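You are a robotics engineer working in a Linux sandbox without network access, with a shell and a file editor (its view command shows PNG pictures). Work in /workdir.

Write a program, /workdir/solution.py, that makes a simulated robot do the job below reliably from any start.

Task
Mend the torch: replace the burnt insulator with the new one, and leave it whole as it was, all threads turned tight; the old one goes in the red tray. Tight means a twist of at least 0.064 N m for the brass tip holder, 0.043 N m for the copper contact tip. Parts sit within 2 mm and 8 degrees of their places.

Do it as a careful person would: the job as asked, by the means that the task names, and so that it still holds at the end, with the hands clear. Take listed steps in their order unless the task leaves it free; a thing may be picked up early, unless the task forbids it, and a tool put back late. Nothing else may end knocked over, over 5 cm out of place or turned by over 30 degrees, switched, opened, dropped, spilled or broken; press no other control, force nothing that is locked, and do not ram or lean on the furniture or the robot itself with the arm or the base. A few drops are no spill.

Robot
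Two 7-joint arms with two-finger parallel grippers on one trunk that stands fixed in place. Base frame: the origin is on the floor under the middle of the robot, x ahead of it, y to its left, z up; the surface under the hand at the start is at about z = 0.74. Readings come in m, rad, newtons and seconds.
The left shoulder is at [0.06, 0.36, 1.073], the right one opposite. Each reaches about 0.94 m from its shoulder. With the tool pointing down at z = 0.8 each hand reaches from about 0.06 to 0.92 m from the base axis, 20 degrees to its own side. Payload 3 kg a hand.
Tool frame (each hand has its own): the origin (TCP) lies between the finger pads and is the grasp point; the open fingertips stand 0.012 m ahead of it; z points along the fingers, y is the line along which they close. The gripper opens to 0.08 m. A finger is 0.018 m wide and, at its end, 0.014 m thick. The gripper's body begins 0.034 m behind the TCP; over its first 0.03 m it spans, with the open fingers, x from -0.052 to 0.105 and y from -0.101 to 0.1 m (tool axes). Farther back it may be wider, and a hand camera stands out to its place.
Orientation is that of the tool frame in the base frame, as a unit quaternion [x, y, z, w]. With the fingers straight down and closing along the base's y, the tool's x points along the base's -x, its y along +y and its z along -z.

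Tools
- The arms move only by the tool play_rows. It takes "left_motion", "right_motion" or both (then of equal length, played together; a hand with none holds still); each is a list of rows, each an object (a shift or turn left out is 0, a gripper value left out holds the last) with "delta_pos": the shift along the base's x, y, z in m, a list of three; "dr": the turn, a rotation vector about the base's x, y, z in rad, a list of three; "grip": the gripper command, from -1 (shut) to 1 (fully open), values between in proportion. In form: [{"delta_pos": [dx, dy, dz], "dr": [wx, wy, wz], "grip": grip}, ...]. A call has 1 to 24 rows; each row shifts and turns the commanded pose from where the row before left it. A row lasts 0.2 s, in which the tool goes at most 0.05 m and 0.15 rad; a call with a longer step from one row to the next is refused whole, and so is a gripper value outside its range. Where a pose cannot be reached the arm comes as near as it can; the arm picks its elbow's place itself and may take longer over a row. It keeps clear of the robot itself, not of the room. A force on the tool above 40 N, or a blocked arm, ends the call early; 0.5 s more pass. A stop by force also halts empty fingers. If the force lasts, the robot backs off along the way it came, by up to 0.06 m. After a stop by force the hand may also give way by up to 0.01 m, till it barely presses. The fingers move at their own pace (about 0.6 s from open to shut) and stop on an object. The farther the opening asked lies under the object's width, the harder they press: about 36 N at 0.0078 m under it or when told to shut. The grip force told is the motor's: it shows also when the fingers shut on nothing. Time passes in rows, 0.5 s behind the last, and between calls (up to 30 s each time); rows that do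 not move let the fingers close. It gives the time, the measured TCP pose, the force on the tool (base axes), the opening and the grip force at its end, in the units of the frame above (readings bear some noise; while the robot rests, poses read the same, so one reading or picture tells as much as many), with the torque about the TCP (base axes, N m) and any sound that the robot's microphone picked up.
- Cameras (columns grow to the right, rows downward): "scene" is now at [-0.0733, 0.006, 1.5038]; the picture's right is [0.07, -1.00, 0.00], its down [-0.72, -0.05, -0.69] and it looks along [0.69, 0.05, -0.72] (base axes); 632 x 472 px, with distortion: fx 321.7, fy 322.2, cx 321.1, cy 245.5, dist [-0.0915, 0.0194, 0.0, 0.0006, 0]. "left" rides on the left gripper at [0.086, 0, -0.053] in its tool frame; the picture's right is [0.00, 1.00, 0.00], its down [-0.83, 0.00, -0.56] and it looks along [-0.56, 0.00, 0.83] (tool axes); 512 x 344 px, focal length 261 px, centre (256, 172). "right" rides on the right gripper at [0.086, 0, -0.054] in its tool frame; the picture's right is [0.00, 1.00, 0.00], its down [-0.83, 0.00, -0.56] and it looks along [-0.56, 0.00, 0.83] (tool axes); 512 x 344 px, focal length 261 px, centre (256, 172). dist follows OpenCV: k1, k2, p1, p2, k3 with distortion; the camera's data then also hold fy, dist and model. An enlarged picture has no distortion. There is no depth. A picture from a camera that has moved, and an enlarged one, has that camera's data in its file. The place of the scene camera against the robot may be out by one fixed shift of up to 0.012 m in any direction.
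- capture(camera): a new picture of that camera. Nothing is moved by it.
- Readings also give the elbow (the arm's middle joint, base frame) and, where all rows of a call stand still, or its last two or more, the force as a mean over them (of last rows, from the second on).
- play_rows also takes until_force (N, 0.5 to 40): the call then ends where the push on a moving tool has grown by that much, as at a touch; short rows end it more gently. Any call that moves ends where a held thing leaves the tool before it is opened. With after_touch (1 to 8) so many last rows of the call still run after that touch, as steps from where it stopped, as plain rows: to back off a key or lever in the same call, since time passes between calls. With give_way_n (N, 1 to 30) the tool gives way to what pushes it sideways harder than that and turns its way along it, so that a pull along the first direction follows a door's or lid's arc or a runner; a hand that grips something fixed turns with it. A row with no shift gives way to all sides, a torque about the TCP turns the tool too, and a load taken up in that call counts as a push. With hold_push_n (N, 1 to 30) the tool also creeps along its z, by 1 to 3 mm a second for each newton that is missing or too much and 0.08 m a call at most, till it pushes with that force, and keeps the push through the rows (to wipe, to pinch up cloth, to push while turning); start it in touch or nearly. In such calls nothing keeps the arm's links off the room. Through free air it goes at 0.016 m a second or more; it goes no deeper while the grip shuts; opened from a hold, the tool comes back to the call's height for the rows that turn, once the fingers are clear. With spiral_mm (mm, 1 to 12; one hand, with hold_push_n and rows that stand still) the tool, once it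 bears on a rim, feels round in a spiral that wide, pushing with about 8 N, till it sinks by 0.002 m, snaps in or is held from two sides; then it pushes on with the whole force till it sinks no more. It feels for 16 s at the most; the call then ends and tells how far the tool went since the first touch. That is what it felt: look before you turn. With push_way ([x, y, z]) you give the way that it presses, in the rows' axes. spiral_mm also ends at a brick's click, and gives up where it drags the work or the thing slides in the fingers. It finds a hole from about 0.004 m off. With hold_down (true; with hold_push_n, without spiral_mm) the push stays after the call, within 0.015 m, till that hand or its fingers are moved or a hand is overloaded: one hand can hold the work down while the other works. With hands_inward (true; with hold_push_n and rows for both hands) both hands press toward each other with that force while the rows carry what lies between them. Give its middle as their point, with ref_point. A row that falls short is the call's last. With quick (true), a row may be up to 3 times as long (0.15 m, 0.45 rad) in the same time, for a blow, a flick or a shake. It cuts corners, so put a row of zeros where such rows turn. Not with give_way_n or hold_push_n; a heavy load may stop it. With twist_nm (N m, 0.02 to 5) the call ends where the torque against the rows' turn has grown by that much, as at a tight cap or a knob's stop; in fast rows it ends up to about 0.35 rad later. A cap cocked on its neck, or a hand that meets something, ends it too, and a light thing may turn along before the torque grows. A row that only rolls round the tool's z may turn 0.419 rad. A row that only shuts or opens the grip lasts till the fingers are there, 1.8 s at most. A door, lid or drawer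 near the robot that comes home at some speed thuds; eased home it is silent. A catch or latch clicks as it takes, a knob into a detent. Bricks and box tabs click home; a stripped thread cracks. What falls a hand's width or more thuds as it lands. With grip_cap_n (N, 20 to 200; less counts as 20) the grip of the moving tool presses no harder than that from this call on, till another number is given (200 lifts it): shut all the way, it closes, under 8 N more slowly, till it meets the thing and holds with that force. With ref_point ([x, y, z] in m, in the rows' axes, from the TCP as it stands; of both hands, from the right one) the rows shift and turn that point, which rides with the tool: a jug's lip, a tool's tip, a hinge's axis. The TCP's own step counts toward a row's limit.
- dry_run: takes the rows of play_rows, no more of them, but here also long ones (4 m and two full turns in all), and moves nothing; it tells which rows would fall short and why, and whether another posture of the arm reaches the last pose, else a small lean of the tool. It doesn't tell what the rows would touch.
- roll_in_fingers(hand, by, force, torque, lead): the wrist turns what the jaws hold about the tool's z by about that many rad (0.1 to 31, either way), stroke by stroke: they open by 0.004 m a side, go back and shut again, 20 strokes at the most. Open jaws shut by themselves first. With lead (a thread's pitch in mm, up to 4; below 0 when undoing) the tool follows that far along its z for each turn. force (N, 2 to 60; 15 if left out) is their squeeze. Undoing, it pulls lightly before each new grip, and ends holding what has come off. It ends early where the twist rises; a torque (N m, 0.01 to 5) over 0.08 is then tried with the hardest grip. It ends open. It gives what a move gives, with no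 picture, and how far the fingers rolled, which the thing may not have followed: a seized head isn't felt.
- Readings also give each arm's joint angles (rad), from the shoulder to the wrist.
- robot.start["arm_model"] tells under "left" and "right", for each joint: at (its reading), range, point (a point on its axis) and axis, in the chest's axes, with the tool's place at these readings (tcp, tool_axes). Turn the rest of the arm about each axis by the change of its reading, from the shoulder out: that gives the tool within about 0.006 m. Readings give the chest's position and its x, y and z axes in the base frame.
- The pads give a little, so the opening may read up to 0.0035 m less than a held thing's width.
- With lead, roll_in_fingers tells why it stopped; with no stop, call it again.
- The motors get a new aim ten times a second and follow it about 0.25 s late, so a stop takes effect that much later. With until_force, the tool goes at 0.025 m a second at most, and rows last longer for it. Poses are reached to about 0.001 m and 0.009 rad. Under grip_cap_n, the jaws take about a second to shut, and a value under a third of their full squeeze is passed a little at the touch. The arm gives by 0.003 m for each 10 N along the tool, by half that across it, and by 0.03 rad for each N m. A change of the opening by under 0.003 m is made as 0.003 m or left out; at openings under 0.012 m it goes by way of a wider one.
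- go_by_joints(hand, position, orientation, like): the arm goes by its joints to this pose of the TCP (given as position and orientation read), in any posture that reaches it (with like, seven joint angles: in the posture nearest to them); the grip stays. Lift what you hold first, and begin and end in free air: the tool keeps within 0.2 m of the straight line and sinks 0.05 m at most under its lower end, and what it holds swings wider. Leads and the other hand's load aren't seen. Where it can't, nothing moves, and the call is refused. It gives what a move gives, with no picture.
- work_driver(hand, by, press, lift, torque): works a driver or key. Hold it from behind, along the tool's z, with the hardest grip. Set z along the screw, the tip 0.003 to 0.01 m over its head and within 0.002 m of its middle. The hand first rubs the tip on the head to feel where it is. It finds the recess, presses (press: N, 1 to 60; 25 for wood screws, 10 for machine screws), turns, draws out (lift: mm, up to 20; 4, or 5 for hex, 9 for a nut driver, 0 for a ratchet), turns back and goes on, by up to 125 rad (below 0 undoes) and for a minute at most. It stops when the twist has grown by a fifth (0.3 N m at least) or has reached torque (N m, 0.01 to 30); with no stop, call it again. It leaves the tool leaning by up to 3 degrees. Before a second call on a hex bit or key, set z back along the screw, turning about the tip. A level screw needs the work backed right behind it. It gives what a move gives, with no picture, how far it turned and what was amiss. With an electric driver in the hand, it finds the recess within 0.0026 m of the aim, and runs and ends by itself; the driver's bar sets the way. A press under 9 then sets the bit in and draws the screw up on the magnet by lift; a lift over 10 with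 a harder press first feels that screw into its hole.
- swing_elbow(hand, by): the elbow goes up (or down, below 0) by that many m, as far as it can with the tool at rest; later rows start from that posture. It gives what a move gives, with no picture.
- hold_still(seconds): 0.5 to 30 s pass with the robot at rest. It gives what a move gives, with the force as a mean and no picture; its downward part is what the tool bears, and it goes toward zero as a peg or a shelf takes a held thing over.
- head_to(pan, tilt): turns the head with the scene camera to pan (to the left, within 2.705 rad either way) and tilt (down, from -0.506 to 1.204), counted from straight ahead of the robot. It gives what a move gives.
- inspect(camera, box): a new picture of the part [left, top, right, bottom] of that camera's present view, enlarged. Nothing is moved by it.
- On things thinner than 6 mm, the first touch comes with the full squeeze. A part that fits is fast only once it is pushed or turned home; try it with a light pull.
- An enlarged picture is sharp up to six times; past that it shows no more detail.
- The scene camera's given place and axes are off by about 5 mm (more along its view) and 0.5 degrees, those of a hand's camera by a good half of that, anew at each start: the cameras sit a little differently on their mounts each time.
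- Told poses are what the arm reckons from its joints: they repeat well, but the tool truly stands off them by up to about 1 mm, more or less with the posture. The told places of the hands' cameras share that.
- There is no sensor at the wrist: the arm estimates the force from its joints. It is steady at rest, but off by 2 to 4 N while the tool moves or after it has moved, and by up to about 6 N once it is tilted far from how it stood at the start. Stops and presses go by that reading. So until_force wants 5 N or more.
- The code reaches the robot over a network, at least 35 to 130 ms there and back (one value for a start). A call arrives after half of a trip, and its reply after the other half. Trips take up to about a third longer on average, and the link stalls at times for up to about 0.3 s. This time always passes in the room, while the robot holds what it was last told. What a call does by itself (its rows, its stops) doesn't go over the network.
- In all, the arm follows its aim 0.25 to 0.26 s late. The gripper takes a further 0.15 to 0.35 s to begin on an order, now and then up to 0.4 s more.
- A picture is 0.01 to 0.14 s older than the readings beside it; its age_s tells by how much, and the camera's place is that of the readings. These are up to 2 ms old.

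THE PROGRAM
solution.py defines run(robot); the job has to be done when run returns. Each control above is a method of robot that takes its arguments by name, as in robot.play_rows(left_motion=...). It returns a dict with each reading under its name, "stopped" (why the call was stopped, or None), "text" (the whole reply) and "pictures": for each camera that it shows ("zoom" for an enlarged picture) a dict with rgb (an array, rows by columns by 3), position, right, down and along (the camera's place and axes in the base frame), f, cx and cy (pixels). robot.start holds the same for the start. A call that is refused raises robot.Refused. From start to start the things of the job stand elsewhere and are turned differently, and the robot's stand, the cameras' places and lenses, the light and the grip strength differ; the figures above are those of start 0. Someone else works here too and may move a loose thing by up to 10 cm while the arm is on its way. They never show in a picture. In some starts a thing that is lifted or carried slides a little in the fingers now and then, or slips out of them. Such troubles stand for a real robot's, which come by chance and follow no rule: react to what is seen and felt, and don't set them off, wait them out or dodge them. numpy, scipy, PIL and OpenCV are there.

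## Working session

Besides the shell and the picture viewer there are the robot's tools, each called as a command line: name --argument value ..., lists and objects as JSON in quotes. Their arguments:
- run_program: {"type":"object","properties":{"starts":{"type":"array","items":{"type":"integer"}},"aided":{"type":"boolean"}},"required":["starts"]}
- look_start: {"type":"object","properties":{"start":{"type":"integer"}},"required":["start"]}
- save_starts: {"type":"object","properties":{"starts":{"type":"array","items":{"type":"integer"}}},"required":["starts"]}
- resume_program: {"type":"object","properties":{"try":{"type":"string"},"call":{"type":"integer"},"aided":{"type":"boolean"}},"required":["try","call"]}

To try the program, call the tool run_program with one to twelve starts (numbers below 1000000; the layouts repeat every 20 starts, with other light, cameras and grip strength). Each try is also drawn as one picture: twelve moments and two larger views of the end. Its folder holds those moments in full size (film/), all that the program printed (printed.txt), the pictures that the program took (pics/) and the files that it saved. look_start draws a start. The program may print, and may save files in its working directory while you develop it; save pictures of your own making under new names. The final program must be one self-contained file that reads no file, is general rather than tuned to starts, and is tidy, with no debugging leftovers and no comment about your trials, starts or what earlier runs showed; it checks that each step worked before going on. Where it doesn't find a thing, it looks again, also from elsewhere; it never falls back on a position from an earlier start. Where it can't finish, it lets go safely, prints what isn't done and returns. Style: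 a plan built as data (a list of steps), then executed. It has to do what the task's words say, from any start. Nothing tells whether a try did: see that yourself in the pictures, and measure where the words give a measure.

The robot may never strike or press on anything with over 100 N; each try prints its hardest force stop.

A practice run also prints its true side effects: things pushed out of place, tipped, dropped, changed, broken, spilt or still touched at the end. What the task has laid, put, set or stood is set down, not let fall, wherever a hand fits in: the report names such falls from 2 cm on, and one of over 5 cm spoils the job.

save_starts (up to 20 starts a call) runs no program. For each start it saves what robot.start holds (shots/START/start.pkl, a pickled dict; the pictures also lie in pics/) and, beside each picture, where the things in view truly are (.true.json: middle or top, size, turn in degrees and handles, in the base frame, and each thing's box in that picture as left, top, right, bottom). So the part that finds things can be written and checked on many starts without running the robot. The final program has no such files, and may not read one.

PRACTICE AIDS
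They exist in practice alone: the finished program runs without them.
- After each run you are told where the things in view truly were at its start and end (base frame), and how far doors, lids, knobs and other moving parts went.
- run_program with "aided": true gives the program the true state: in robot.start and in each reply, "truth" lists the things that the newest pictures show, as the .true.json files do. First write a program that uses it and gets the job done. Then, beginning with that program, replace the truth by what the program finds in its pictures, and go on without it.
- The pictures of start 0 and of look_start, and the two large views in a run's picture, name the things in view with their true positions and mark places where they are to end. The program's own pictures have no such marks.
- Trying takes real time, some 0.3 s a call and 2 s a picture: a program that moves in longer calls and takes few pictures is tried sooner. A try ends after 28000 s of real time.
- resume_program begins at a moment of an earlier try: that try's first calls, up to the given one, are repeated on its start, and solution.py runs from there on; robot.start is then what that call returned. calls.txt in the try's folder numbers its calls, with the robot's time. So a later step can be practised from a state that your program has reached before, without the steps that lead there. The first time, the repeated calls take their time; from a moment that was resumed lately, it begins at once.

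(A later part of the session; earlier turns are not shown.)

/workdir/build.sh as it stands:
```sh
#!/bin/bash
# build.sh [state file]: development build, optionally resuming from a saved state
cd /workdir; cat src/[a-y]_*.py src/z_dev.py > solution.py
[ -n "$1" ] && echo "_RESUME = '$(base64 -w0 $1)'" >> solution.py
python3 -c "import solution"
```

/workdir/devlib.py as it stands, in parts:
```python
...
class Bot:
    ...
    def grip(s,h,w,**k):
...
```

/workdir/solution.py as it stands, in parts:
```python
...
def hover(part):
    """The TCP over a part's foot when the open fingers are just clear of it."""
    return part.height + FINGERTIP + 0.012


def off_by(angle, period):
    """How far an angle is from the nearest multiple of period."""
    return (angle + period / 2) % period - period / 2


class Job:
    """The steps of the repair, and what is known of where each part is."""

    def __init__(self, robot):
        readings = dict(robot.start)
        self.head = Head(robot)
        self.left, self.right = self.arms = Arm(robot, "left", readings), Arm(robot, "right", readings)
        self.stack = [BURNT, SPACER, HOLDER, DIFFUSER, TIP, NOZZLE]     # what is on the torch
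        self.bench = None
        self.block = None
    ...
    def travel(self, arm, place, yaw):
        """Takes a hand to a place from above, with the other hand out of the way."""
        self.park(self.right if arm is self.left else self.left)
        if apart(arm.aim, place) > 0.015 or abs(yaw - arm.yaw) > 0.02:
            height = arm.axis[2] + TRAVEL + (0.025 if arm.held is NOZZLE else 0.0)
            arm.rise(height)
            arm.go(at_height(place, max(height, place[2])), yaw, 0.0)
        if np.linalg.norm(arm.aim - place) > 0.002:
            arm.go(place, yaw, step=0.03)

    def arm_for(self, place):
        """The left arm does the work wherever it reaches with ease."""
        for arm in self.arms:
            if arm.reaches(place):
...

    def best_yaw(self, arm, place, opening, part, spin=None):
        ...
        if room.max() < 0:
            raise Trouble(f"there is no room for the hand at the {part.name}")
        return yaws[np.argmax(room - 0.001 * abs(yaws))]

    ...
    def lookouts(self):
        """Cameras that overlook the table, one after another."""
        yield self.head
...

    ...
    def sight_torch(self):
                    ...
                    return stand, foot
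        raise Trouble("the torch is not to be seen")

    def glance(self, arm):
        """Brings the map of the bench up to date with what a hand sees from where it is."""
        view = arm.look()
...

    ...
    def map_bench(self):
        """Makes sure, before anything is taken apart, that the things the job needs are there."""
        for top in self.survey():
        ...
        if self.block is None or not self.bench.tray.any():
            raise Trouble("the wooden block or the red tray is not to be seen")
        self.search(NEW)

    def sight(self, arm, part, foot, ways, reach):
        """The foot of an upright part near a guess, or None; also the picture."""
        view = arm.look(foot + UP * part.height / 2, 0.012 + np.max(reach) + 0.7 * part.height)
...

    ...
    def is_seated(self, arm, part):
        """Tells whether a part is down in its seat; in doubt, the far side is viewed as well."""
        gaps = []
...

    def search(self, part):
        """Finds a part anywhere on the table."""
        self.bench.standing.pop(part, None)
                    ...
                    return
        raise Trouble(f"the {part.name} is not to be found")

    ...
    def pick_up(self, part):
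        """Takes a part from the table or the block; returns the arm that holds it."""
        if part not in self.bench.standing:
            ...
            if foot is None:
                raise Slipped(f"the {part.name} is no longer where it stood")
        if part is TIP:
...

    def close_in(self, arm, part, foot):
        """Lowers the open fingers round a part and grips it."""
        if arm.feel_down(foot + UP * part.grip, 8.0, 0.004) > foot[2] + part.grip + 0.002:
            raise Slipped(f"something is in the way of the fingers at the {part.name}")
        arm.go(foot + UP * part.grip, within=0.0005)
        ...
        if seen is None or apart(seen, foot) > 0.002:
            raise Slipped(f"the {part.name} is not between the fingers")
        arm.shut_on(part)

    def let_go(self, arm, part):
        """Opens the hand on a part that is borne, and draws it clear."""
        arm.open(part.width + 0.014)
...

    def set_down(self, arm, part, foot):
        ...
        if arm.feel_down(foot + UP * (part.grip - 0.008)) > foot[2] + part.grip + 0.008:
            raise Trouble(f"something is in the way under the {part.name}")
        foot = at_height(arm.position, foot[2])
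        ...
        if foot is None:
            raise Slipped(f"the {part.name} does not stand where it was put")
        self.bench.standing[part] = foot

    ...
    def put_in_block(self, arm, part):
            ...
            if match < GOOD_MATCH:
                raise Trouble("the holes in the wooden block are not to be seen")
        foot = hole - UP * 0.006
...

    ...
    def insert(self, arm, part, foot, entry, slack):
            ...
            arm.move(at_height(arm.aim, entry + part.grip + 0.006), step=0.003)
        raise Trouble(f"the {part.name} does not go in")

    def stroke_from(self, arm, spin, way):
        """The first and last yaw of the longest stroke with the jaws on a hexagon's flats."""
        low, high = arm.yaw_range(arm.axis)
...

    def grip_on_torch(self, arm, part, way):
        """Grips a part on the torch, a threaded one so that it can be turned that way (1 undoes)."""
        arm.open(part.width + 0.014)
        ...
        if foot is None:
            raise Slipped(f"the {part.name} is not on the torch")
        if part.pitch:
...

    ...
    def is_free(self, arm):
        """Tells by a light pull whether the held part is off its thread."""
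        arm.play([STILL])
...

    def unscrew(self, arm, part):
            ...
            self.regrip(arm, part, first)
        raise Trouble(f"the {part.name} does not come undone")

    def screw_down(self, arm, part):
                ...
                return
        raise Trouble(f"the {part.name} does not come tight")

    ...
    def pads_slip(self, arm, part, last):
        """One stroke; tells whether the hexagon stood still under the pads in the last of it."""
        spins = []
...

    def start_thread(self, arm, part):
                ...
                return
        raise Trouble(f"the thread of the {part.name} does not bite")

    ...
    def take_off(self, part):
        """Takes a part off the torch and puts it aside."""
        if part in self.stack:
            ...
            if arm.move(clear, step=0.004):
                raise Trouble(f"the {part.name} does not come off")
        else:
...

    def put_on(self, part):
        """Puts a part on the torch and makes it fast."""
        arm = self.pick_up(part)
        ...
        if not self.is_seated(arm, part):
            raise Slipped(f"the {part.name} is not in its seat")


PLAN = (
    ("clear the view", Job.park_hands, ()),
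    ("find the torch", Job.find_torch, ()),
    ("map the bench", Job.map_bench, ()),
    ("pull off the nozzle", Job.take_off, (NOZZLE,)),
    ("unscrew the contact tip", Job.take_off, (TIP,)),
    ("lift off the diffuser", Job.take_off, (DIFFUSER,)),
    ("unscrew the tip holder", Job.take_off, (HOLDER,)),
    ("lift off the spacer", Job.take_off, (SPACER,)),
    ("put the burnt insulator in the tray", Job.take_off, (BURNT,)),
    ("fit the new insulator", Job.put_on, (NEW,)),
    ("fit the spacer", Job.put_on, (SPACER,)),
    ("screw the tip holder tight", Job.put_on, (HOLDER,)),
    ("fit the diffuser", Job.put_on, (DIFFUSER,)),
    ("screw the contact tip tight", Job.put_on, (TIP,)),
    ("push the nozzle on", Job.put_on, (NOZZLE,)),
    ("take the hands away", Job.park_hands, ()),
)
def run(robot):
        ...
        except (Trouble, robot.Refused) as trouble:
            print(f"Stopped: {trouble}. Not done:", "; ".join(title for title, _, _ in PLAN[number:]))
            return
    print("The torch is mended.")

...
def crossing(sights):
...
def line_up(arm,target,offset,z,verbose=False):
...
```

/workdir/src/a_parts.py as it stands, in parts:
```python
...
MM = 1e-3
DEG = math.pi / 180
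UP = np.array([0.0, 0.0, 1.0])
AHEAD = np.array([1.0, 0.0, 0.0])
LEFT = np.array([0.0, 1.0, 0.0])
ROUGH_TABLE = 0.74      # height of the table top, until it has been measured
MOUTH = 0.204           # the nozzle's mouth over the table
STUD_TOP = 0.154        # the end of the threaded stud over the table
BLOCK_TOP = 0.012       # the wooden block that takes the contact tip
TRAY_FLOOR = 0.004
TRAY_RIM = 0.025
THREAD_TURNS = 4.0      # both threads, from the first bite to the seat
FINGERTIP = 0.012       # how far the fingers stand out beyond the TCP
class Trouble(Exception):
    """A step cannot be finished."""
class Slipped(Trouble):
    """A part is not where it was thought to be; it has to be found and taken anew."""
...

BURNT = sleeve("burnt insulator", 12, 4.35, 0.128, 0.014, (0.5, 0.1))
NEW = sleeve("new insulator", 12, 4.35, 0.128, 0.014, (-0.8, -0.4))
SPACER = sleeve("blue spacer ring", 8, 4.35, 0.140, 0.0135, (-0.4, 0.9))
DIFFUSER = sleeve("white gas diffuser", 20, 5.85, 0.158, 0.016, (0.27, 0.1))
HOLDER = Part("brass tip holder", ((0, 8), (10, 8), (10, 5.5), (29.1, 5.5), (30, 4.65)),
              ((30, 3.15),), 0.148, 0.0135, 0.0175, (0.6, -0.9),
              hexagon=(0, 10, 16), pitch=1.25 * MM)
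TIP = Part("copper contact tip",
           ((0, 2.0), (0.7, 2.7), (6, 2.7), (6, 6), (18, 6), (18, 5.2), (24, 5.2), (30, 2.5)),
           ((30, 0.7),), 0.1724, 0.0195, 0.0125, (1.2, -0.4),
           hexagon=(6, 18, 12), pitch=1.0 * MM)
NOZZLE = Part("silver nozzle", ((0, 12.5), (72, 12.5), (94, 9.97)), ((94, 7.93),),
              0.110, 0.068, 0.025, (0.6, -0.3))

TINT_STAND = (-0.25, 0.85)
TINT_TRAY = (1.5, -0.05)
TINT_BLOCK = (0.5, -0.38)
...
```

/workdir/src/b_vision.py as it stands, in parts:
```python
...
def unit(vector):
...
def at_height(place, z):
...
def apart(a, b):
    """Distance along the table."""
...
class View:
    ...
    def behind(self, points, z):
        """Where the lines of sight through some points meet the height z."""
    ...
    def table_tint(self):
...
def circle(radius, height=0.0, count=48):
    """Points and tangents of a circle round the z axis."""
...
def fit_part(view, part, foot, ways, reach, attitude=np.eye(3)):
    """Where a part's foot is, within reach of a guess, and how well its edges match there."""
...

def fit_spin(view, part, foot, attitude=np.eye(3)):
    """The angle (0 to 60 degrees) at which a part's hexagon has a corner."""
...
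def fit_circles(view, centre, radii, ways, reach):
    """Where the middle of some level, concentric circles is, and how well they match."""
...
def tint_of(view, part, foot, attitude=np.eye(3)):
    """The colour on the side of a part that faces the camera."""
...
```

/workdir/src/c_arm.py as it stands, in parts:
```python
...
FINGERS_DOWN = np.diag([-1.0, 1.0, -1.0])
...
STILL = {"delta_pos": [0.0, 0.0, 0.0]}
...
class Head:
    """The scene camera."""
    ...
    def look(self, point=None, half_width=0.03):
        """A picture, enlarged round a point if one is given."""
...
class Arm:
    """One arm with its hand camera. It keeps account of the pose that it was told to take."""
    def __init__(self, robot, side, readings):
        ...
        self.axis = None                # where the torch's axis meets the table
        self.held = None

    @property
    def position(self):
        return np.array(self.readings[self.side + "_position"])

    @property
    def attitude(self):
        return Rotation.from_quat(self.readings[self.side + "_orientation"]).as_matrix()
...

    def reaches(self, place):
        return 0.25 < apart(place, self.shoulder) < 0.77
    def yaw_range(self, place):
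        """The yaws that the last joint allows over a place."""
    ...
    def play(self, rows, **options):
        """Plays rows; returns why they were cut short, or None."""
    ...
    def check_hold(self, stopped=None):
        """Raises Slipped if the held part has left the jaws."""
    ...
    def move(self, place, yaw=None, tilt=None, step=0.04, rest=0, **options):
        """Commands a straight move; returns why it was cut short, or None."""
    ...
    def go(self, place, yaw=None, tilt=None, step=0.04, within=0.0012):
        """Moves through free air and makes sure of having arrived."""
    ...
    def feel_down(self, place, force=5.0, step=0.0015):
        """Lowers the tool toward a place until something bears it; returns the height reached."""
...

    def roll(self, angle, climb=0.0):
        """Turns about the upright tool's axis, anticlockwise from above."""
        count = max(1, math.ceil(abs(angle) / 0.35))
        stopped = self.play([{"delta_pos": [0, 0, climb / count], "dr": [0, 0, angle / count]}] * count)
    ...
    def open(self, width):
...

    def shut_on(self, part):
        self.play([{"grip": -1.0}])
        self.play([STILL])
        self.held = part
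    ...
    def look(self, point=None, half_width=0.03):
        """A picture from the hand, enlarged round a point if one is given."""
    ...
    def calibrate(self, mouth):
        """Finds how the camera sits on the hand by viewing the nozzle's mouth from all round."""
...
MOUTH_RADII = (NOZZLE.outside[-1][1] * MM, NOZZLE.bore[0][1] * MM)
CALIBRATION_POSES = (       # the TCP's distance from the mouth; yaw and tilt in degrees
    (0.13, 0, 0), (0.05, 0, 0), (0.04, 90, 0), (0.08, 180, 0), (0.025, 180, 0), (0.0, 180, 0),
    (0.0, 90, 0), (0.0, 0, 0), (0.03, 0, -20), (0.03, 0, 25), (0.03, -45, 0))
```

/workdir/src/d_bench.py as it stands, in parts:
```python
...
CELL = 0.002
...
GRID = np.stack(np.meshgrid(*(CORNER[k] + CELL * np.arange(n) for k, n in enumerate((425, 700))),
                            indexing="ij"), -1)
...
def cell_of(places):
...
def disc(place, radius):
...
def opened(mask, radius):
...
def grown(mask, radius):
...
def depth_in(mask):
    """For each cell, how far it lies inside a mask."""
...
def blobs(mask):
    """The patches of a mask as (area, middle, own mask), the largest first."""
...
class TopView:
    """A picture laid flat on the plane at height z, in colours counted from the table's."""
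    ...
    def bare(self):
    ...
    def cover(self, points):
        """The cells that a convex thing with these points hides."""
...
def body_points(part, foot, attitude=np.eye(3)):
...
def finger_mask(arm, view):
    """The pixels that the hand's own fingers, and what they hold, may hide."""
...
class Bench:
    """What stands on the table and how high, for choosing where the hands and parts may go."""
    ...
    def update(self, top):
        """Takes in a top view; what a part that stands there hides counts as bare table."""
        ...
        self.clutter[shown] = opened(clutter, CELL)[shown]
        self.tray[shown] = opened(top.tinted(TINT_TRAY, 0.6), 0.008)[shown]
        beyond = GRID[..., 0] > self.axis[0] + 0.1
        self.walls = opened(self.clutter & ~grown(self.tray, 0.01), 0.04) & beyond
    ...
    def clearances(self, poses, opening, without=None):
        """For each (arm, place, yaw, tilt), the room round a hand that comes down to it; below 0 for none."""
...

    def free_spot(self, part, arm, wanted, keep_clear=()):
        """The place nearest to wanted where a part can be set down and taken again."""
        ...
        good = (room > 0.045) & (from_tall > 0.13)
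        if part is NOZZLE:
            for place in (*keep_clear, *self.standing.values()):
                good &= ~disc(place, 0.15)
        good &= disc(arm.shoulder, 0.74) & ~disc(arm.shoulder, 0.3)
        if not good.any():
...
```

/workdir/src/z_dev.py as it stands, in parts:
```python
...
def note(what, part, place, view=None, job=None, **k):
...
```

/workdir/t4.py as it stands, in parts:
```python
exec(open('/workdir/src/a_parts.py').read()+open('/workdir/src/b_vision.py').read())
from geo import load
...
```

```bash
cd /workdir && python3 - <<'EOF'
p='src/a_parts.py'; s=open(p).read()
s=s.replace("0.014, (0.5, 0.1))","0.014, (0.48, 0.06))").replace("0.014, (-0.8, -0.4))","0.014, (-0.72, -0.45))")
s=s.replace("0.0135, (-0.4, 0.9))","0.0135, (-0.52, 0.92))").replace("0.016, (0.27, 0.1))","0.016, (0.24, 0.12))")
s=s.replace("0.0175, (0.6, -0.9)","0.0175, (0.55, -0.9)").replace("0.1724, 0.0195, 0.0125, (1.2, -0.4)","0.172, 0.0195, 0.0125, (0.95, -0.55)")
s=s.replace("0.025, (0.6, -0.3))","0.025, (0.17, 0.03))")
s=s.replace("BLOCK_TOP = 0.012       # the wooden block that takes the contact tip\n","BLOCK_TOP = 0.012       # the wooden block that takes the contact tip\nTIP_SHANK = 0.006       # how deep the tip stands in it\n")
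open(p,'w').write(s)

p='src/b_vision.py'; s=open(p).read()
s=s.replace('''def fit_spin(''','''def crossing(sightings):
    """Where some (eye, point) lines of sight meet. Bearings count far more than elevations."""
    normal, right = np.zeros((3, 3)), np.zeros(3)
    for eye, point in sightings:
        level = unit(np.cross(point - eye, UP))
        steep = unit(np.cross(level, point - eye))
        weights = np.outer(level, level) + 0.02 * np.outer(steep, steep)
        normal, right = normal + weights, right + weights @ point
    return np.linalg.solve(normal, right)


def fit_spin(''')
open(p,'w').write(s)

p='src/c_arm.py'; s=open(p).read()
s=s[:s.index("CALIBRATION_POSES = (")]+'''CALIBRATION_POSES = (       # the TCP's distance from the mouth; yaw and tilt in degrees
    (0.13, 0, 0), (0.05, 0, 0), (0.04, 90, 0), (0.08, 180, 0), (0.03, 180, 25), (0.025, 180, 0),
    (0.0, 180, 0), (0.0, 90, 0), (0.0, 0, 0), (0.03, 0, -20), (0.03, -45, 0))
'''
s=s.replace('''        self.held = None

    @property
    def position''','''        self.held = None
        self.offset = None              # the held part's foot in the tool frame
        self.apparent = None            # where that foot seemed to be in the picture when it was gripped

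    @property
    def position''')
s=s.replace('''    def reaches(self, place):''','''    @property
    def foot(self):
        """Where the foot of the held part is."""
        return self.position + self.attitude @ self.offset

    def reaches(self, place):''')
s=s.replace('''    def roll(self, angle, climb=0.0):
        """Turns about the upright tool's axis, anticlockwise from above."""
''','''    def line_up(self, foot, within):
        """Brings the held part's foot to a place from above, anew until the joints' friction lets it hit."""
        aim = foot - self.attitude @ self.offset
        for attempt in range(12):
            rows = [{"delta_pos": (aim + UP * 0.004 - self.aim).tolist()}] + [{"delta_pos": [0, 0, -0.002]}] * 2
            stopped = self.play(rows + [STILL])
            self.aim = aim
            self.check_hold(stopped)
            if apart(self.foot, foot) < within * (1 + attempt / 12):
                return
            aim = aim - at_height(self.foot - foot, 0) * 0.7

    def roll(self, angle):
        """Turns about the upright tool's axis, anticlockwise from above, following a held part's thread."""
        climb = self.held.pitch * angle / (2 * math.pi) if self.held else 0.0
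''')
s=s.replace('''    def shut_on(self, part):
        self.play([{"grip": -1.0}])
''','''    def shut_on(self, part, foot, apparent=None):
        self.offset = self.attitude.T @ (foot - self.position)
        self.apparent = self.offset if apparent is None else self.attitude.T @ (apparent - self.position)
        self.play([{"grip": -1.0}])
''')
open(p,'w').write(s)

p='src/d_bench.py'; s=open(p).read()
s=s.replace('''        if part is NOZZLE:
            for place in (*keep_clear, *self.standing.values()):
                good &= ~disc(place, 0.15)
''','''        if part is NOZZLE:
            for place in (self.axis, *GRID[self.block][::20], *self.standing.values()):
                good &= ~disc(place, 0.15)
''').replace("def free_spot(self, part, arm, wanted, keep_clear=()):","def free_spot(self, part, arm, wanted):")
s=s.replace('''    def free_spot(''','''    def in_tray(self, place):
        """Tells whether the tray lies all round a place."""
        return self.tray[cell_of(place + circle(0.02, count=24)[0])].mean() > 0.6

    def free_spot(''')
s=s.replace('''        self.tray[shown] = opened(top.tinted(TINT_TRAY, 0.6), 0.008)[shown]
''','''        self.tray[shown] = opened(top.tinted(TINT_TRAY, 0.5), 0.012)[shown]
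''')
open(p,'w').write(s)
EOF
cat > src/e_job.py <<'EOF'


# ---------------------------------------------------------------- the job

TRAVEL = 0.265          # the TCP over the table on its way from place to place
GOOD_MATCH = 0.22
ATTEMPTS = 6
NUDGES = np.vstack([np.zeros(3), circle(1.0, count=6)[0][[0, 3, 1, 4, 2, 5]]])


def hover(part):
    """The TCP over a part's foot when the open fingers are just clear of it."""
    return part.height + FINGERTIP + 0.012


def gape(part):
    """The opening with which the fingers go round a part."""
    return part.width + 0.014


def off_by(angle, period):
    """How far an angle is from the nearest multiple of period."""
    return (angle + period / 2) % period - period / 2


class Job:
    """The steps of the repair, and what is known of where each part is."""

    def __init__(self, robot):
        readings = dict(robot.start)
        self.head = Head(robot)
        self.left, self.right = self.arms = Arm(robot, "left", readings), Arm(robot, "right", readings)
        self.stack = [BURNT, SPACER, HOLDER, DIFFUSER, TIP, NOZZLE]     # what is on the torch
        self.bench = None
        self.block = None

    # ------------------------------------------------------------ getting about

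    def working_arm(self):
        return max(self.arms, key=lambda arm: apart(arm.aim, arm.home))

    def park(self, arm):
        if apart(arm.aim, arm.home) > 0.01:
            arm.rise(ROUGH_TABLE + TRAVEL + 0.04)
            arm.go(arm.home, 0.0, 0.0)

    def park_hands(self):
        for arm in self.arms:
            self.park(arm)

    def travel(self, arm, place, yaw):
        """Takes a hand to a place from above, with the other hand out of the way."""
        self.park(self.right if arm is self.left else self.left)
        if apart(arm.aim, place) > 0.015 or abs(yaw - arm.yaw) > 0.02:
            height = arm.axis[2] + TRAVEL + (0.025 if arm.held is NOZZLE else 0.0)
            arm.rise(height)
            arm.go(at_height(place, max(height, place[2])), yaw, 0.0)
        if np.linalg.norm(arm.aim - place) > 0.002:
            arm.go(place, yaw, step=0.03)

    def survey_over(self, arm, place):
        """Goes high over a place and brings the map round it up to date."""
        self.travel(arm, at_height(place, arm.axis[2] + TRAVEL + 0.025), 0.0)
        self.glance(arm)

    def arm_for(self, place):
        """The left arm does the work wherever it reaches with ease."""
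        for arm in self.arms:
            if arm.reaches(place):
                return arm
        return min(self.arms, key=lambda arm: apart(place, arm.shoulder))

    def best_yaw(self, arm, part, foot, spin=None):
        """The yaw that leaves most room round the hand at a part; on its flats if spin is given."""
        low, high = arm.yaw_range(foot)
        yaws = np.arange(-16, 17) * 15 * DEG if spin is None else spin + np.arange(-5, 5) * 60 * DEG
        yaws = yaws[(yaws > low) & (yaws < high)]
        room = self.bench.clearances([(arm, foot + UP * part.grip, yaw, 0.0) for yaw in yaws], gape(part), part)
        if room.max() < 0:
            raise Trouble(f"there is no room for the hand at the {part.name}")
        return yaws[np.argmax(room - 0.001 * abs(yaws))]

    # ------------------------------------------------------------ looking round

    def lookouts(self):
        """Cameras that overlook the table, one after another."""
        yield self.head
        for arm in self.arms:
            arm.go(np.array([0.36, 0.12 * arm.sign, 1.25]), 0.0, 0.0)
            yield arm
            self.park(arm)

    def sight_torch(self):
        """The middle of the blue stand and the foot of the nozzle next to it, roughly."""
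        for camera in self.lookouts():
            view = camera.look()
            top = TopView(view, ROUGH_TABLE + 0.01, view.table_tint())
            table = grown(opened(top.bare(), 0.02), 0.05)
            for area, stand, _ in blobs(opened(top.tinted(TINT_STAND, 0.5) & table, 0.004))[:3]:
                if area < 0.001:
                    break
                guess = at_height(stand, ROUGH_TABLE + NOZZLE.seat)
                foot, match = fit_part(camera.look(guess + UP * 0.04, 0.17), NOZZLE, guess, (AHEAD, LEFT), 0.11)
                note("torch", None, foot, match=match)
                if match > GOOD_MATCH:
                    return stand, foot
        raise Trouble("the torch is not to be seen")

    def glance(self, arm):
        """Brings the map of the bench up to date with what a hand sees from where it is."""
        view = arm.look()
        top = TopView(view, arm.axis[2] + 0.004, arm.tint, finger_mask(arm, view))
        self.bench.update(top)
        return top

    def surveys(self):
        """Top views of the bench from either side of the torch."""
        for arm in sorted(self.arms, key=lambda arm: apart(arm.aim, arm.home), reverse=True):
            self.travel(arm, arm.axis + [-0.17, 0.1 * arm.sign, 0.42], 0.0)
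            yield self.glance(arm)

    def sight(self, arm, part, foot, ways, reach, needed=GOOD_MATCH):
        """The foot of an upright part near a guess, or None; also the picture."""
        view = arm.look(foot + UP * part.height / 2, 0.012 + np.max(reach) + 0.7 * part.height)
        found, match = fit_part(view, part, foot, ways, reach)
        off_tint = np.linalg.norm(tint_of(view, part, found) - arm.tint - part.tint)
        note("sight", part, found, match=match, tint=off_tint, view=view, moved=found - foot)
        return (found if match > needed and off_tint < 0.5 else None), view

    def sight_on_torch(self, arm, part, over=0.006):
        """Where a part's foot is on the torch's axis, up to so far over its seat, or None; also the picture."""
        self.travel(arm, arm.axis + UP * (max(part.seat + hover(part), STUD_TOP + 0.024) + over), arm.yaw)
        return self.sight(arm, part, arm.axis + UP * (part.seat + over / 2), (UP,), over / 2 + 0.001)

    def is_seated(self, arm, part):
        """Tells whether a part is down in its seat; in doubt, the far side is viewed as well."""
        gaps = []
        for _ in range(2):
            foot, _ = self.sight_on_torch(arm, part)
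            gaps.append(math.inf if foot is None else foot[2] - arm.axis[2] - part.seat)
            if np.mean(gaps) < 0.001:
                return True
            low, high = arm.yaw_range(arm.axis)
            arm.roll(np.clip(arm.yaw + math.copysign(math.pi, low + high - 2 * arm.yaw), low, high) - arm.yaw)
        return False

    def suspects(self, part, top, before):
        """Where the middle of a part may be, going by its colour: first among what is new on the bench."""
        tinted = top.tinted(part.tint, 0.15 + 0.3 * np.linalg.norm(part.tint)) & ~top.bare()
        for other, foot in self.bench.standing.items():
            tinted &= ~top.cover(body_points(other, foot))
        tinted &= disc(self.bench.axis, 0.65)
        size = 2 * part.radius * (part.height + part.radius)
        for mask in (tinted & ~grown(before, CELL), tinted):
            patches = [patch for patch in blobs(opened(mask, CELL)) if 0.12 * size < patch[0] < 3 * size]
            for _, middle, _ in sorted(patches, key=lambda patch: abs(math.log(patch[0] / size)))[:3]:
                yield top.view.behind(at_height(middle, top.z), self.bench.level + part.height / 2)

    def search(self, part):
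        """Finds a part anywhere on the table."""
        before, tried = self.bench.clutter & ~self.bench.tray, []
        for top in self.surveys():
            for middle in list(self.suspects(part, top, before)):
                if any(apart(middle, place) < 0.015 for place in tried):
                    continue
                tried.append(middle)
                arm = self.arm_for(middle)
                guess = at_height(middle, arm.axis[2] + TRAY_FLOOR * self.bench.in_tray(middle))
                self.travel(arm, at_height(guess, arm.axis[2] + TRAVEL), 0.0)
                foot, _ = self.sight(arm, part, guess, (AHEAD, LEFT), 0.02, 0.35)
                if foot is not None:
                    self.bench.standing[part] = foot
                    self.glance(arm)
                    return
        raise Trouble(f"the {part.name} is not to be found")

    # ------------------------------------------------------------ on the table

    def locate(self, arm, part, foot):
        """Views a standing part from two sides; returns its foot, with the hand over it ready to grip."""
        yaw = self.best_yaw(arm, part, foot)
        across = yaw + math.copysign(90 * DEG, sum(arm.yaw_range(foot)) - 2 * yaw)
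        high = foot + UP * (hover(part) + 0.02)
        sweep = [(arm, high, angle, 0.0) for angle in arm.yaw + np.linspace(-1, 1, 25) * math.pi]
        if self.bench.clearances(sweep, gape(part), part).min() < 0.008:
            high = at_height(foot, arm.axis[2] + TRAVEL)
        sightings = []
        for place, angle, reach in ((high, across, 0.012), (high, None, 0.004)):
            if angle is None:
                arm.go(at_height(foot, place[2]), yaw)
                arm.go(foot + UP * hover(part), step=0.03)
            else:
                arm.go(at_height(place, arm.aim[2]), angle)
                arm.go(place, step=0.03)
            foot, view = self.sight(arm, part, foot, (AHEAD, LEFT), reach)
            if foot is None:
                raise Slipped(f"the {part.name} is no longer where it stood")
            sightings.append((view.eye, foot))
            if part is TIP and angle is not None:
                yaw += off_by(fit_spin(view, part, foot) - yaw, 60 * DEG)
        note("cross", part, crossing(sightings), moved=crossing(sightings) - foot)
        return at_height(crossing(sightings), foot[2])

    def pick_up(self, part):
        """Takes a part from the table or the block; returns the arm that holds it."""
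        if part not in self.bench.standing:
            self.search(part)
        foot = self.bench.standing[part]
        arm = self.arm_for(foot)
        self.survey_over(arm, foot)
        arm.open(gape(part))
        self.close_in(arm, part, self.locate(arm, part, foot))
        del self.bench.standing[part]
        arm.move(arm.aim + UP * 0.012, step=0.004)
        return arm

    def close_in(self, arm, part, foot):
        """Lowers the open fingers round a part and grips it."""
        if arm.feel_down(foot + UP * part.grip, 8.0, 0.004) > foot[2] + part.grip + 0.002:
            raise Slipped(f"something is in the way of the fingers at the {part.name}")
        arm.go(foot + UP * part.grip, within=0.0005)
        seen, _ = self.sight(arm, part, foot, (AHEAD, LEFT), 0.003)
        if seen is None or apart(seen, foot) > 0.002:
            raise Slipped(f"the {part.name} is not between the fingers")
        arm.shut_on(part, foot, seen)

    def let_go(self, arm, part):
        """Opens the hand on a part that is borne, and draws it clear."""
        arm.open(gape(part))
        arm.go(arm.aim + UP * (hover(part) - part.grip + 0.006), step=0.01)

    def touch_down(self, arm, part, foot):
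        """Lowers the held part until the surface at foot bears it."""
        arm.go(foot + UP * (part.grip + 0.014), step=0.02)
        if arm.feel_down(foot + UP * (part.grip - 0.008)) > foot[2] + part.grip + 0.011:
            raise Slipped(f"something is in the way under the {part.name}")

    def leave_standing(self, arm, part, z):
        """Lets go of a part that stands at the height z, and notes where it has come to rest."""
        foot = at_height(arm.position, z)
        self.let_go(arm, part)
        foot, _ = self.sight(arm, part, foot, (AHEAD, LEFT), 0.008)
        if foot is None:
            raise Slipped(f"the {part.name} does not stand where it was put")
        self.bench.standing[part] = foot

    def set_down(self, arm, part, choose_spot):
        """Sets the held part down on a spot that is chosen anew from what the hand sees on its way."""
        foot = choose_spot()
        for _ in range(4):
            self.survey_over(arm, foot)
            foot, planned = choose_spot(), foot
            if apart(foot, planned) < 0.04:
                break
        arm.go(at_height(foot, arm.aim[2]), self.best_yaw(arm, part, foot))
        self.touch_down(arm, part, foot)
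        self.leave_standing(arm, part, foot[2])

    def put_on_table(self, arm, part):
        ahead, aside = (-0.15, 0.39) if part is NOZZLE else (-0.12, 0.08)
        wanted = arm.axis + [ahead, aside * arm.sign, 0]
        self.set_down(arm, part, lambda: at_height(self.bench.free_spot(part, arm, wanted), arm.axis[2]))

    def put_in_tray(self, arm, part):
        def middle_of_tray():
            depth = depth_in(self.bench.tray)
            if depth.max() < 0.02:
                list(self.surveys())
                raise Slipped("the red tray is no longer where it stood")
            return at_height(GRID[depth > depth.max() - 0.004].mean(0), arm.axis[2] + TRAY_FLOOR)

        self.set_down(arm, part, middle_of_tray)

    def put_in_block(self, arm, part):
        """Stands the contact tip in a hole of the block, after a touch that tells how it sits in the jaws."""
        self.survey_over(arm, self.block)
        hole = self.block
        yaw = self.best_yaw(arm, part, hole - UP * TIP_SHANK)
        for above, reach in ((0.06, 0.025), (0.02, 0.003)):
            self.travel(arm, hole + UP * (part.grip + above), yaw)
            view = arm.look(hole, reach + 0.02)
            hole, match = fit_circles(view, hole, (3.7 * MM,), (AHEAD, LEFT), reach)
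            note("hole", None, hole, match=match, view=view)
            if match < 0.4:
                raise Slipped("the holes in the wooden block are not to be seen")
        self.touch_down(arm, part, self.block)
        depth = arm.position[2] - hole[2]
        arm.move(arm.aim + UP * 0.003, rest=1)
        arm.offset = self.in_hand(arm, part, np.array([0, 0, depth]), 0.008)
        self.insert(arm, part, hole, 1.0 * MM)
        arm.feel_down(arm.aim - UP * TIP_SHANK)
        self.leave_standing(arm, part, hole[2] - TIP_SHANK)

    def put_aside(self, arm, part):
        {BURNT: self.put_in_tray, TIP: self.put_in_block}.get(part, self.put_on_table)(arm, part)

    # ------------------------------------------------------------ on the torch

    def in_hand(self, arm, part, offset, reach):
        """Where the held part's foot appears in the tool frame, at the depth of a guess."""
        axes = arm.attitude
        foot = arm.position + axes @ offset
        view = arm.look(foot + UP * part.height / 2, 0.012 + reach + 0.7 * part.height)
        found, match = fit_part(view, part, foot, axes.T[:2], (reach, 0.0012), axes @ FINGERS_DOWN)
        note("in hand", part, found, match=match, view=view, moved=axes.T @ (found - foot))
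        return axes.T @ (found - arm.position)

    def check_grip(self, arm, part):
        """Makes sure that a part has not slid in the jaws, and measures where they have centred it."""
        apparent = self.in_hand(arm, part, arm.apparent, 0.006)
        if abs(apparent[0] - arm.apparent[0]) > 0.0013:
            raise Slipped(f"the {part.name} has slid in the fingers")
        arm.offset[1] = apparent[1]

    def insert(self, arm, part, entry, play):
        """Probes lightly with the held part's foot round entry until it sinks past that height."""
        for nudge in NUDGES:
            arm.line_up(entry + nudge * 1.2 * play + UP * 0.0015, 0.45 * play)
            arm.move(arm.aim - UP * 0.0045, step=0.001, rest=1)
            note("probe", part, arm.foot, moved=arm.foot - entry, force=arm.force)
            if arm.foot[2] < entry[2] - 0.0016:
                return
            arm.move(arm.aim + UP * 0.005)
        raise Slipped(f"the {part.name} does not go in")

    def stroke_from(self, arm, spin, way):
        """The first and last yaw of the longest stroke with the jaws on a hexagon's flats."""
        low, high = arm.yaw_range(arm.axis)
        yaws = spin + np.arange(-6, 6) * 60 * DEG
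        yaws = yaws[(yaws > low) & (yaws < high)]
        return (yaws[0], yaws[-1])[::way]

    def grip_on_torch(self, arm, part, way):
        """Grips a part on the torch, a threaded one so that it can be turned that way (1 undoes)."""
        self.travel(arm, arm.axis + UP * TRAVEL, 0.0)
        arm.open(gape(part))
        foot, view = self.sight_on_torch(arm, part, self.way_in(part))
        if foot is None:
            raise Slipped(f"the {part.name} is not on the torch")
        if part.pitch:
            first, _ = self.stroke_from(arm, fit_spin(view, part, foot), way)
            arm.roll(first - arm.yaw)
        arm.go(at_height(foot, arm.aim[2]))
        self.close_in(arm, part, foot)

    def regrip(self, arm, part, yaw, height):
        """Takes a new grip on a part that its thread holds with its foot at that height."""
        foot = at_height(arm.axis, height)
        arm.open(gape(part))
        arm.roll(yaw - arm.yaw)
        arm.go(foot + UP * part.grip, within=0.0006)
        arm.shut_on(part, foot)

    def is_free(self, arm):
        """Tells by a light pull whether the held part is off its thread."""
        start = arm.position[2]
        arm.move(at_height(arm.aim, start + 0.003), rest=2)
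        rise = arm.position[2] - start
        note("pull", arm.held, arm.position, rise=rise, force=arm.force)
        if rise < 0.0017:
            arm.move(at_height(arm.aim, start))
        return rise >= 0.0017

    def unscrew(self, arm, part):
        first, last = self.stroke_from(arm, arm.yaw, 1)
        height = arm.foot[2]
        while height < arm.axis[2] + part.seat + 2 * THREAD_TURNS * part.pitch:
            arm.roll(last - first)
            height += part.pitch * (last - first) / (2 * math.pi)
            if self.is_free(arm):
                return
            self.regrip(arm, part, first, height)
        raise Trouble(f"the {part.name} does not come undone")

    def start_thread(self, arm, part):
        """Sets the held part on its thread and turns it until that has bitten."""
        start = arm.axis + UP * (part.seat + THREAD_TURNS * part.pitch)
        first, last = self.stroke_from(arm, arm.yaw, -1)
        for nudge in NUDGES[:3]:
            arm.rise(start[2] + part.grip + 0.008)
            arm.roll(first - arm.yaw)
            arm.line_up(start + nudge * 0.7 * MM + UP * 0.003, 0.3 * MM)
            arm.feel_down(arm.aim - UP * 0.007, step=0.001)
            note("touch", part, arm.foot, moved=arm.foot - start, force=arm.force)
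            arm.move(arm.aim - UP * 0.001)
            arm.roll(last - first)
            if not self.is_free(arm):
                return start[2] - part.pitch * (first - last) / (2 * math.pi)
        raise Slipped(f"the thread of the {part.name} does not bite")

    def screw_down(self, arm, part, height):
        """Turns a part whose thread has bitten, from that height on, until the jaws give on it."""
        first, last = self.stroke_from(arm, arm.yaw, -1)
        seat = arm.axis[2] + part.seat
        while height > seat - THREAD_TURNS * part.pitch:
            self.regrip(arm, part, first, max(height, seat))
            height -= part.pitch * (first - last) / (2 * math.pi)
            if height > seat + 0.2 * part.pitch:
                arm.roll(last - first)
            elif (self.jaws_ride_up if part is TIP else self.pads_slip)(arm, part, last):
                return
        raise Trouble(f"the {part.name} does not come tight")

    def jaws_ride_up(self, arm, part, last):
        """One stroke; tells whether it ended where the hexagon stood still and pried the jaws apart."""
        opening = arm.opening
        while arm.yaw > last + 0.01:
            arm.roll(-15 * DEG)
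            opening = min(opening, arm.opening)
            if arm.opening > opening + 0.0006:
                note("ride", part, arm.foot, opening=arm.opening - opening, yaw=arm.yaw / DEG)
                return True
        return False

    def pads_slip(self, arm, part, last):
        """One stroke; tells whether the hexagon stood still under the pads in the last of it."""
        spins = []
        for angle in (last + 30 * DEG - arm.yaw, -30 * DEG):
            arm.roll(angle)
            foot, view = self.sight(arm, part, arm.axis + UP * part.seat, (UP,), 0.002)
            if foot is None:
                return False
            spins.append(fit_spin(view, part, foot))
        note("spins", part, foot, spins=np.array(spins) / DEG)
        return abs(off_by(spins[1] - spins[0], 60 * DEG)) < 10 * DEG

    def push_home(self, arm, part):
        """Pushes the held part down the torch: the nozzle until it snaps on, a ring gently."""
        seat = arm.axis[2] + part.seat
        arm.feel_down(arm.aim - UP * (arm.foot[2] - seat + 0.003), 7.0, 0.002)
        note("down", part, arm.foot, short=arm.foot[2] - seat, force=arm.force)
        for _ in range(3 if part is NOZZLE else 0):
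            arm.move(arm.aim - UP * (arm.foot[2] - seat + 0.01), step=0.002, until_force=28)
            note("push", part, arm.foot, short=arm.foot[2] - seat, force=arm.force)
            if arm.foot[2] < seat + 0.001:
                break

    def top_under(self, part):
        """The height over the table of what a part has to pass when it goes on or comes off."""
        return max([STUD_TOP] + [other.seat + other.height for other in self.stack if other is not part])

    def way_in(self, part):
        """How far over its seat a part can rest on the torch."""
        return min(self.top_under(part) - part.seat, 0.027)

    # ------------------------------------------------------------ the steps

    def find_torch(self):
        """Finds the torch and calibrates each hand on it."""
        stand, foot = self.sight_torch()
        mouth = foot + UP * NOZZLE.height
        for arm in self.arms:
            self.park_hands()
            arm.calibrate(mouth)
            mouth = arm.axis + UP * MOUTH
            arm.tint = arm.look().table_tint()
        self.bench = Bench(self.left.axis, math.atan2(*(stand - foot[:2])[::-1]))

    def map_bench(self):
        """Makes sure, before anything is taken apart, that the things the job needs are there."""
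        for top in self.surveys():
            wood = top.tinted(TINT_BLOCK, 0.2) & disc(self.bench.axis, 0.3) & ~self.bench.walls
            for area, middle, mask in blobs(opened(grown(wood, CELL), 0.012))[:1]:
                if area > 0.001:
                    self.block = top.view.behind(at_height(middle, top.z), self.bench.level + BLOCK_TOP)
                    self.bench.block = mask
        if self.block is None or not self.bench.tray.any():
            raise Trouble("the wooden block or the red tray is not to be seen")
        self.search(NEW)

    def take_off(self, part):
        """Takes a part off the torch and puts it aside."""
        if part in self.stack:
            arm = self.right if part is BURNT else self.left
            self.grip_on_torch(arm, part, 1)
            if part.pitch:
                self.unscrew(arm, part)
            clear = at_height(arm.aim, arm.axis[2] + self.top_under(part) + part.grip + 0.014)
            if arm.move(clear, step=0.004):
                raise Trouble(f"the {part.name} does not come off")
            self.stack.remove(part)
            self.put_aside(arm, part)
        elif part not in self.bench.standing:
            self.put_aside(self.pick_up(part), part)

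    def put_on(self, part):
        """Puts a part on the torch and makes it fast."""
        if part in self.stack:
            arm = self.left
            self.grip_on_torch(arm, part, -1)
            height = arm.foot[2]
            if part.pitch and self.is_free(arm):
                height = self.start_thread(arm, part)
        else:
            arm = self.pick_up(part)
            entry = arm.axis + UP * self.top_under(part)
            self.travel(arm, entry + UP * (part.grip + 0.015), arm.yaw)
            self.check_grip(arm, part)
            if part.pitch:
                height = self.start_thread(arm, part)
            else:
                if part is NOZZLE:
                    entry = arm.axis + UP * (DIFFUSER.seat + DIFFUSER.height)
                    arm.feel_down(entry + UP * (part.grip + 0.006), step=0.004)
                self.insert(arm, part, entry, 0.4 * MM)
            self.stack.append(part)
        if part.pitch:
            self.screw_down(arm, part, height)
        else:
            self.push_home(arm, part)
        self.let_go(arm, part)
        if not self.is_seated(arm, part):
            raise Slipped(f"the {part.name} is not in its seat")

    def check_tray(self, part):
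        """Makes sure that a part lies in the red tray, and puts it there if it does not."""
        if part not in self.bench.standing:
            self.search(part)
        foot = self.bench.standing[part]
        arm = self.arm_for(foot)
        self.survey_over(arm, foot)
        if self.sight(arm, part, foot, (AHEAD, LEFT), 0.01)[0] is None:
            raise Slipped(f"the {part.name} is no longer where it stood")
        if not self.bench.in_tray(foot):
            self.put_in_tray(self.pick_up(part), part)
            self.check_tray(part)

    # ------------------------------------------------------------ when things go wrong

    def recover(self, part):
        """Frees the hand after a slip and finds out whether the part is on the torch."""
        arm = self.working_arm()
        if arm.held:
            if part in self.stack:
                self.stack.remove(part)
            self.put_aside(arm, part)
            return
        arm.open(gape(part))
        self.bench.standing.pop(part, None)
        if part in self.stack:
            self.stack.remove(part)
        if apart(arm.position, arm.axis) < 0.03:
            arm.rise(arm.axis[2] + TRAVEL)
            if self.sight_on_torch(arm, part, self.way_in(part))[0] is not None:
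                self.stack.append(part)

    def carry_out(self, step, parts):
        """Does one step of the plan, anew after each slip."""
        for attempt in range(ATTEMPTS):
            try:
                if attempt:
                    self.recover(*parts)
                return step(self, *parts)
            except Slipped as slip:
                print(f"Trying again: {slip}.")
                note("SLIP", None, None, why=str(slip))
        raise Trouble("too many slips")

    def withdraw(self):
        """Sets down what a hand still holds and takes both hands away, as far as that can be done."""
        arm = self.working_arm()
        for action in (lambda: self.free_hand(arm), self.park_hands):
            try:
                action()
            except (Trouble, arm.robot.Refused) as trouble:
                print(f"While withdrawing: {trouble}.")

    def free_hand(self, arm):
        if arm.held in self.stack:
            self.let_go(arm, arm.held)
        elif arm.held:
            self.put_on_table(arm, arm.held)


PLAN = (
    ("clear the view", Job.park_hands, ()),
    ("find the torch", Job.find_torch, ()),
    ("map the bench", Job.map_bench, ()),
    ("pull off the nozzle", Job.take_off, (NOZZLE,)),
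    ("unscrew the contact tip", Job.take_off, (TIP,)),
    ("lift off the diffuser", Job.take_off, (DIFFUSER,)),
    ("unscrew the tip holder", Job.take_off, (HOLDER,)),
    ("lift off the spacer", Job.take_off, (SPACER,)),
    ("put the burnt insulator in the tray", Job.take_off, (BURNT,)),
    ("fit the new insulator", Job.put_on, (NEW,)),
    ("fit the spacer", Job.put_on, (SPACER,)),
    ("screw the tip holder tight", Job.put_on, (HOLDER,)),
    ("fit the diffuser", Job.put_on, (DIFFUSER,)),
    ("screw the contact tip tight", Job.put_on, (TIP,)),
    ("push the nozzle on", Job.put_on, (NOZZLE,)),
    ("check the tray", Job.check_tray, (BURNT,)),
    ("take the hands away", Job.park_hands, ()),
)


def run(robot):
    job = Job(robot)
    for number, (title, step, parts) in enumerate(PLAN):
        try:
            note("step", None, None, title=title, job=job)
            job.carry_out(step, parts)
        except (Trouble, robot.Refused) as trouble:
            print(f"Stopped: {trouble}. Not done:", "; ".join(title for title, _, _ in PLAN[number:]))
            job.withdraw()
            return
    print("The torch is mended.")
EOF
./build.sh
```

```text
(no output)
```

run_program --starts '[1,2,5,7]' --aided true

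```text
start 1: the program ran to its end; ended at 946 s after 680 calls; force stops 0; side effects: none; picture: runs/022_start1/film.png
truly, at the start (base frame, m): new insulator middle [0.671, 0.208, 0.746], turned 147.0 degrees; copper contact tip middle [0.6, 0.12, 0.927], turned -90.0 degrees; silver nozzle middle [0.6, 0.12, 0.897], turned -90.0 degrees; mig scrap top [0.555, 0.051, 0.744], turned -154.0 degrees
truly, at the end (base frame, m): copper contact tip middle [0.6, 0.12, 0.927], turned -121.0 degrees; silver nozzle middle [0.6, 0.12, 0.897], turned -91.0 degrees; burnt insulator middle [0.558, 0.049, 0.75], turned -44.0 degrees; mig scrap top [0.553, 0.053, 0.744], turned -153.0 degrees
The torch is mended.
calls 680 time 945.8 real 624

start 2: the program ran to its end; ended at 553 s after 366 calls; force stops 0; side effects: none; picture: runs/022_start2/film.png
truly, at the start (base frame, m): new insulator middle [0.554, -0.243, 0.746], turned 84.0 degrees; copper contact tip middle [0.55, -0.08, 0.927], turned -90.0 degrees; silver nozzle middle [0.55, -0.08, 0.897], turned -90.0 degrees; mig scrap top [0.471, -0.06, 0.744], turned 44.0 degrees; grooved yellow roller middle [0.593, 0.23, 0.746], turned -90.0 degrees; grooved yellow roller middle [0.525, 0.23, 0.746], turned -90.0 degrees; red axle cap middle [0.661, 0.3, 0.746], turned -90.0 degrees; grooved blue roller middle [0.593, 0.3, 0.746], turned -90.0 degrees; plain black roller middle [0.525, 0.3, 0.746], turned -90.0 degrees; red axle cap middle [0.661, 0.37, 0.746], turned -90.0 degrees; plain black roller middle [0.593, 0.37, 0.746], turned -90.0 degrees
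truly, at the end (base frame, m): new insulator middle [0.554, -0.243, 0.746], turned 84.0 degrees; blue spacer ring middle [0.455, 0.061, 0.744], turned -169.0 degrees; white gas diffuser middle [0.409, 0.031, 0.75], turned -121.0 degrees; brass tip holder middle [0.368, -0.009, 0.755], turned -134.0 degrees; copper contact tip middle [0.574, 0.095, 0.761], turned 120.0 degrees; silver nozzle middle [0.401, 0.309, 0.787], turned -90.0 degrees; burnt insulator middle [0.551, -0.08, 0.874], turned -90.0 degrees; mig scrap top [0.471, -0.06, 0.744], turned 44.0 degrees; grooved blue roller middle [0.525, 0.37, 0.746], turned -90.0 degrees; drive gear middle [0.525, 0.61, 0.75], turned -90.0 degrees
Trying again: the burnt insulator is not on the torch.
Stopped: the burnt insulator is not to be found. Not done: put the burnt insulator in the tray; fit the new insulator; fit the spacer; screw the tip holder tight; fit the diffuser; screw the contact tip tight; push the nozzle on; check the tray; take the hands away
calls 366 time 552.7 real 354

start 5: the program ran to its end; ended at 996 s after 711 calls; force stops 0; side effects: none; picture: runs/022_start5/film.png
truly, at the start (base frame, m): new insulator middle [0.662, -0.024, 0.746], turned 152.0 degrees; copper contact tip middle [0.55, 0.12, 0.927], turned -90.0 degrees; silver nozzle middle [0.55, 0.12, 0.897], turned -90.0 degrees; mig scrap top [0.538, -0.028, 0.744], turned -73.0 degrees; grooved yellow roller middle [0.525, 0.43, 0.746], turned -90.0 degrees; grooved yellow roller middle [0.593, 0.43, 0.746], turned -90.0 degrees; plain black roller middle [0.525, 0.5, 0.746], turned -90.0 degrees; grooved blue roller middle [0.593, 0.5, 0.746], turned -90.0 degrees
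truly, at the end (base frame, m): copper contact tip middle [0.55, 0.12, 0.927], turned -120.0 degrees; silver nozzle middle [0.55, 0.12, 0.897], turned -90.0 degrees; burnt insulator middle [0.541, -0.03, 0.75], turned -15.0 degrees; mig scrap top [0.538, -0.028, 0.744], turned -73.0 degrees; plain black roller middle [0.525, 0.5, 0.746], turned -90.0 degrees; grooved yellow roller middle [0.525, 0.43, 0.746], turned -90.0 degrees; grooved blue roller middle [0.525, 0.57, 0.746], turned -90.0 degrees
The torch is mended.
calls 711 time 996.0 real 654

start 7: the program ran to its end; ended at 935 s after 692 calls; force stops 2, the hardest at 49 N; side effects: none; picture: runs/022_start7/film.png
truly, at the start (base frame, m): new insulator middle [0.558, -0.006, 0.746], turned 0.0 degrees; copper contact tip middle [0.6, -0.08, 0.927], turned -90.0 degrees; silver nozzle middle [0.6, -0.08, 0.897], turned -90.0 degrees; mig scrap top [0.678, -0.254, 0.744], turned -90.0 degrees; grooved yellow roller middle [0.575, 0.23, 0.746], turned -90.0 degrees; grooved yellow roller middle [0.643, 0.23, 0.746], turned -90.0 degrees
truly, at the end (base frame, m): new insulator middle [0.6, -0.08, 0.874], turned -18.0 degrees; blue spacer ring middle [0.6, -0.08, 0.884], turned -166.0 degrees; white gas diffuser middle [0.6, -0.08, 0.908], turned -83.0 degrees; brass tip holder middle [0.6, -0.08, 0.903], turned -119.0 degrees; copper contact tip middle [0.6, -0.08, 0.927], turned -121.0 degrees; silver nozzle middle [0.601, -0.08, 0.908], turned -87.0 degrees; burnt insulator middle [0.674, -0.253, 0.75], turned -74.0 degrees; mig scrap top [0.678, -0.254, 0.744], turned -90.0 degrees; red tray middle [0.678, -0.254, 0.752], turned -90.0 degrees; torch leaflet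 middle [0.934, -0.165, 0.873], turned -101.0 degrees; grooved yellow roller middle [0.575, 0.23, 0.746], turned -90.0 degrees; grooved yellow roller middle [0.643, 0.23, 0.746], turned -90.0 degrees; plain black roller middle [0.575, 0.3, 0.746], turned -90.0 degrees; grooved blue roller middle [0.643, 0.3, 0.746], turned -90.0 degrees
Trying again: the new insulator is no longer where it stood.
Stopped: the left hand does not open. Not done: push the nozzle on; check the tray; take the hands away
While withdrawing: the left arm was stopped: stopped in row 5 (left hand): the force on the tool passed its limit at 45 N (the readings are from after the stop); the commanded pose is now the measured one.
calls 692 time 934.6 real 631
```

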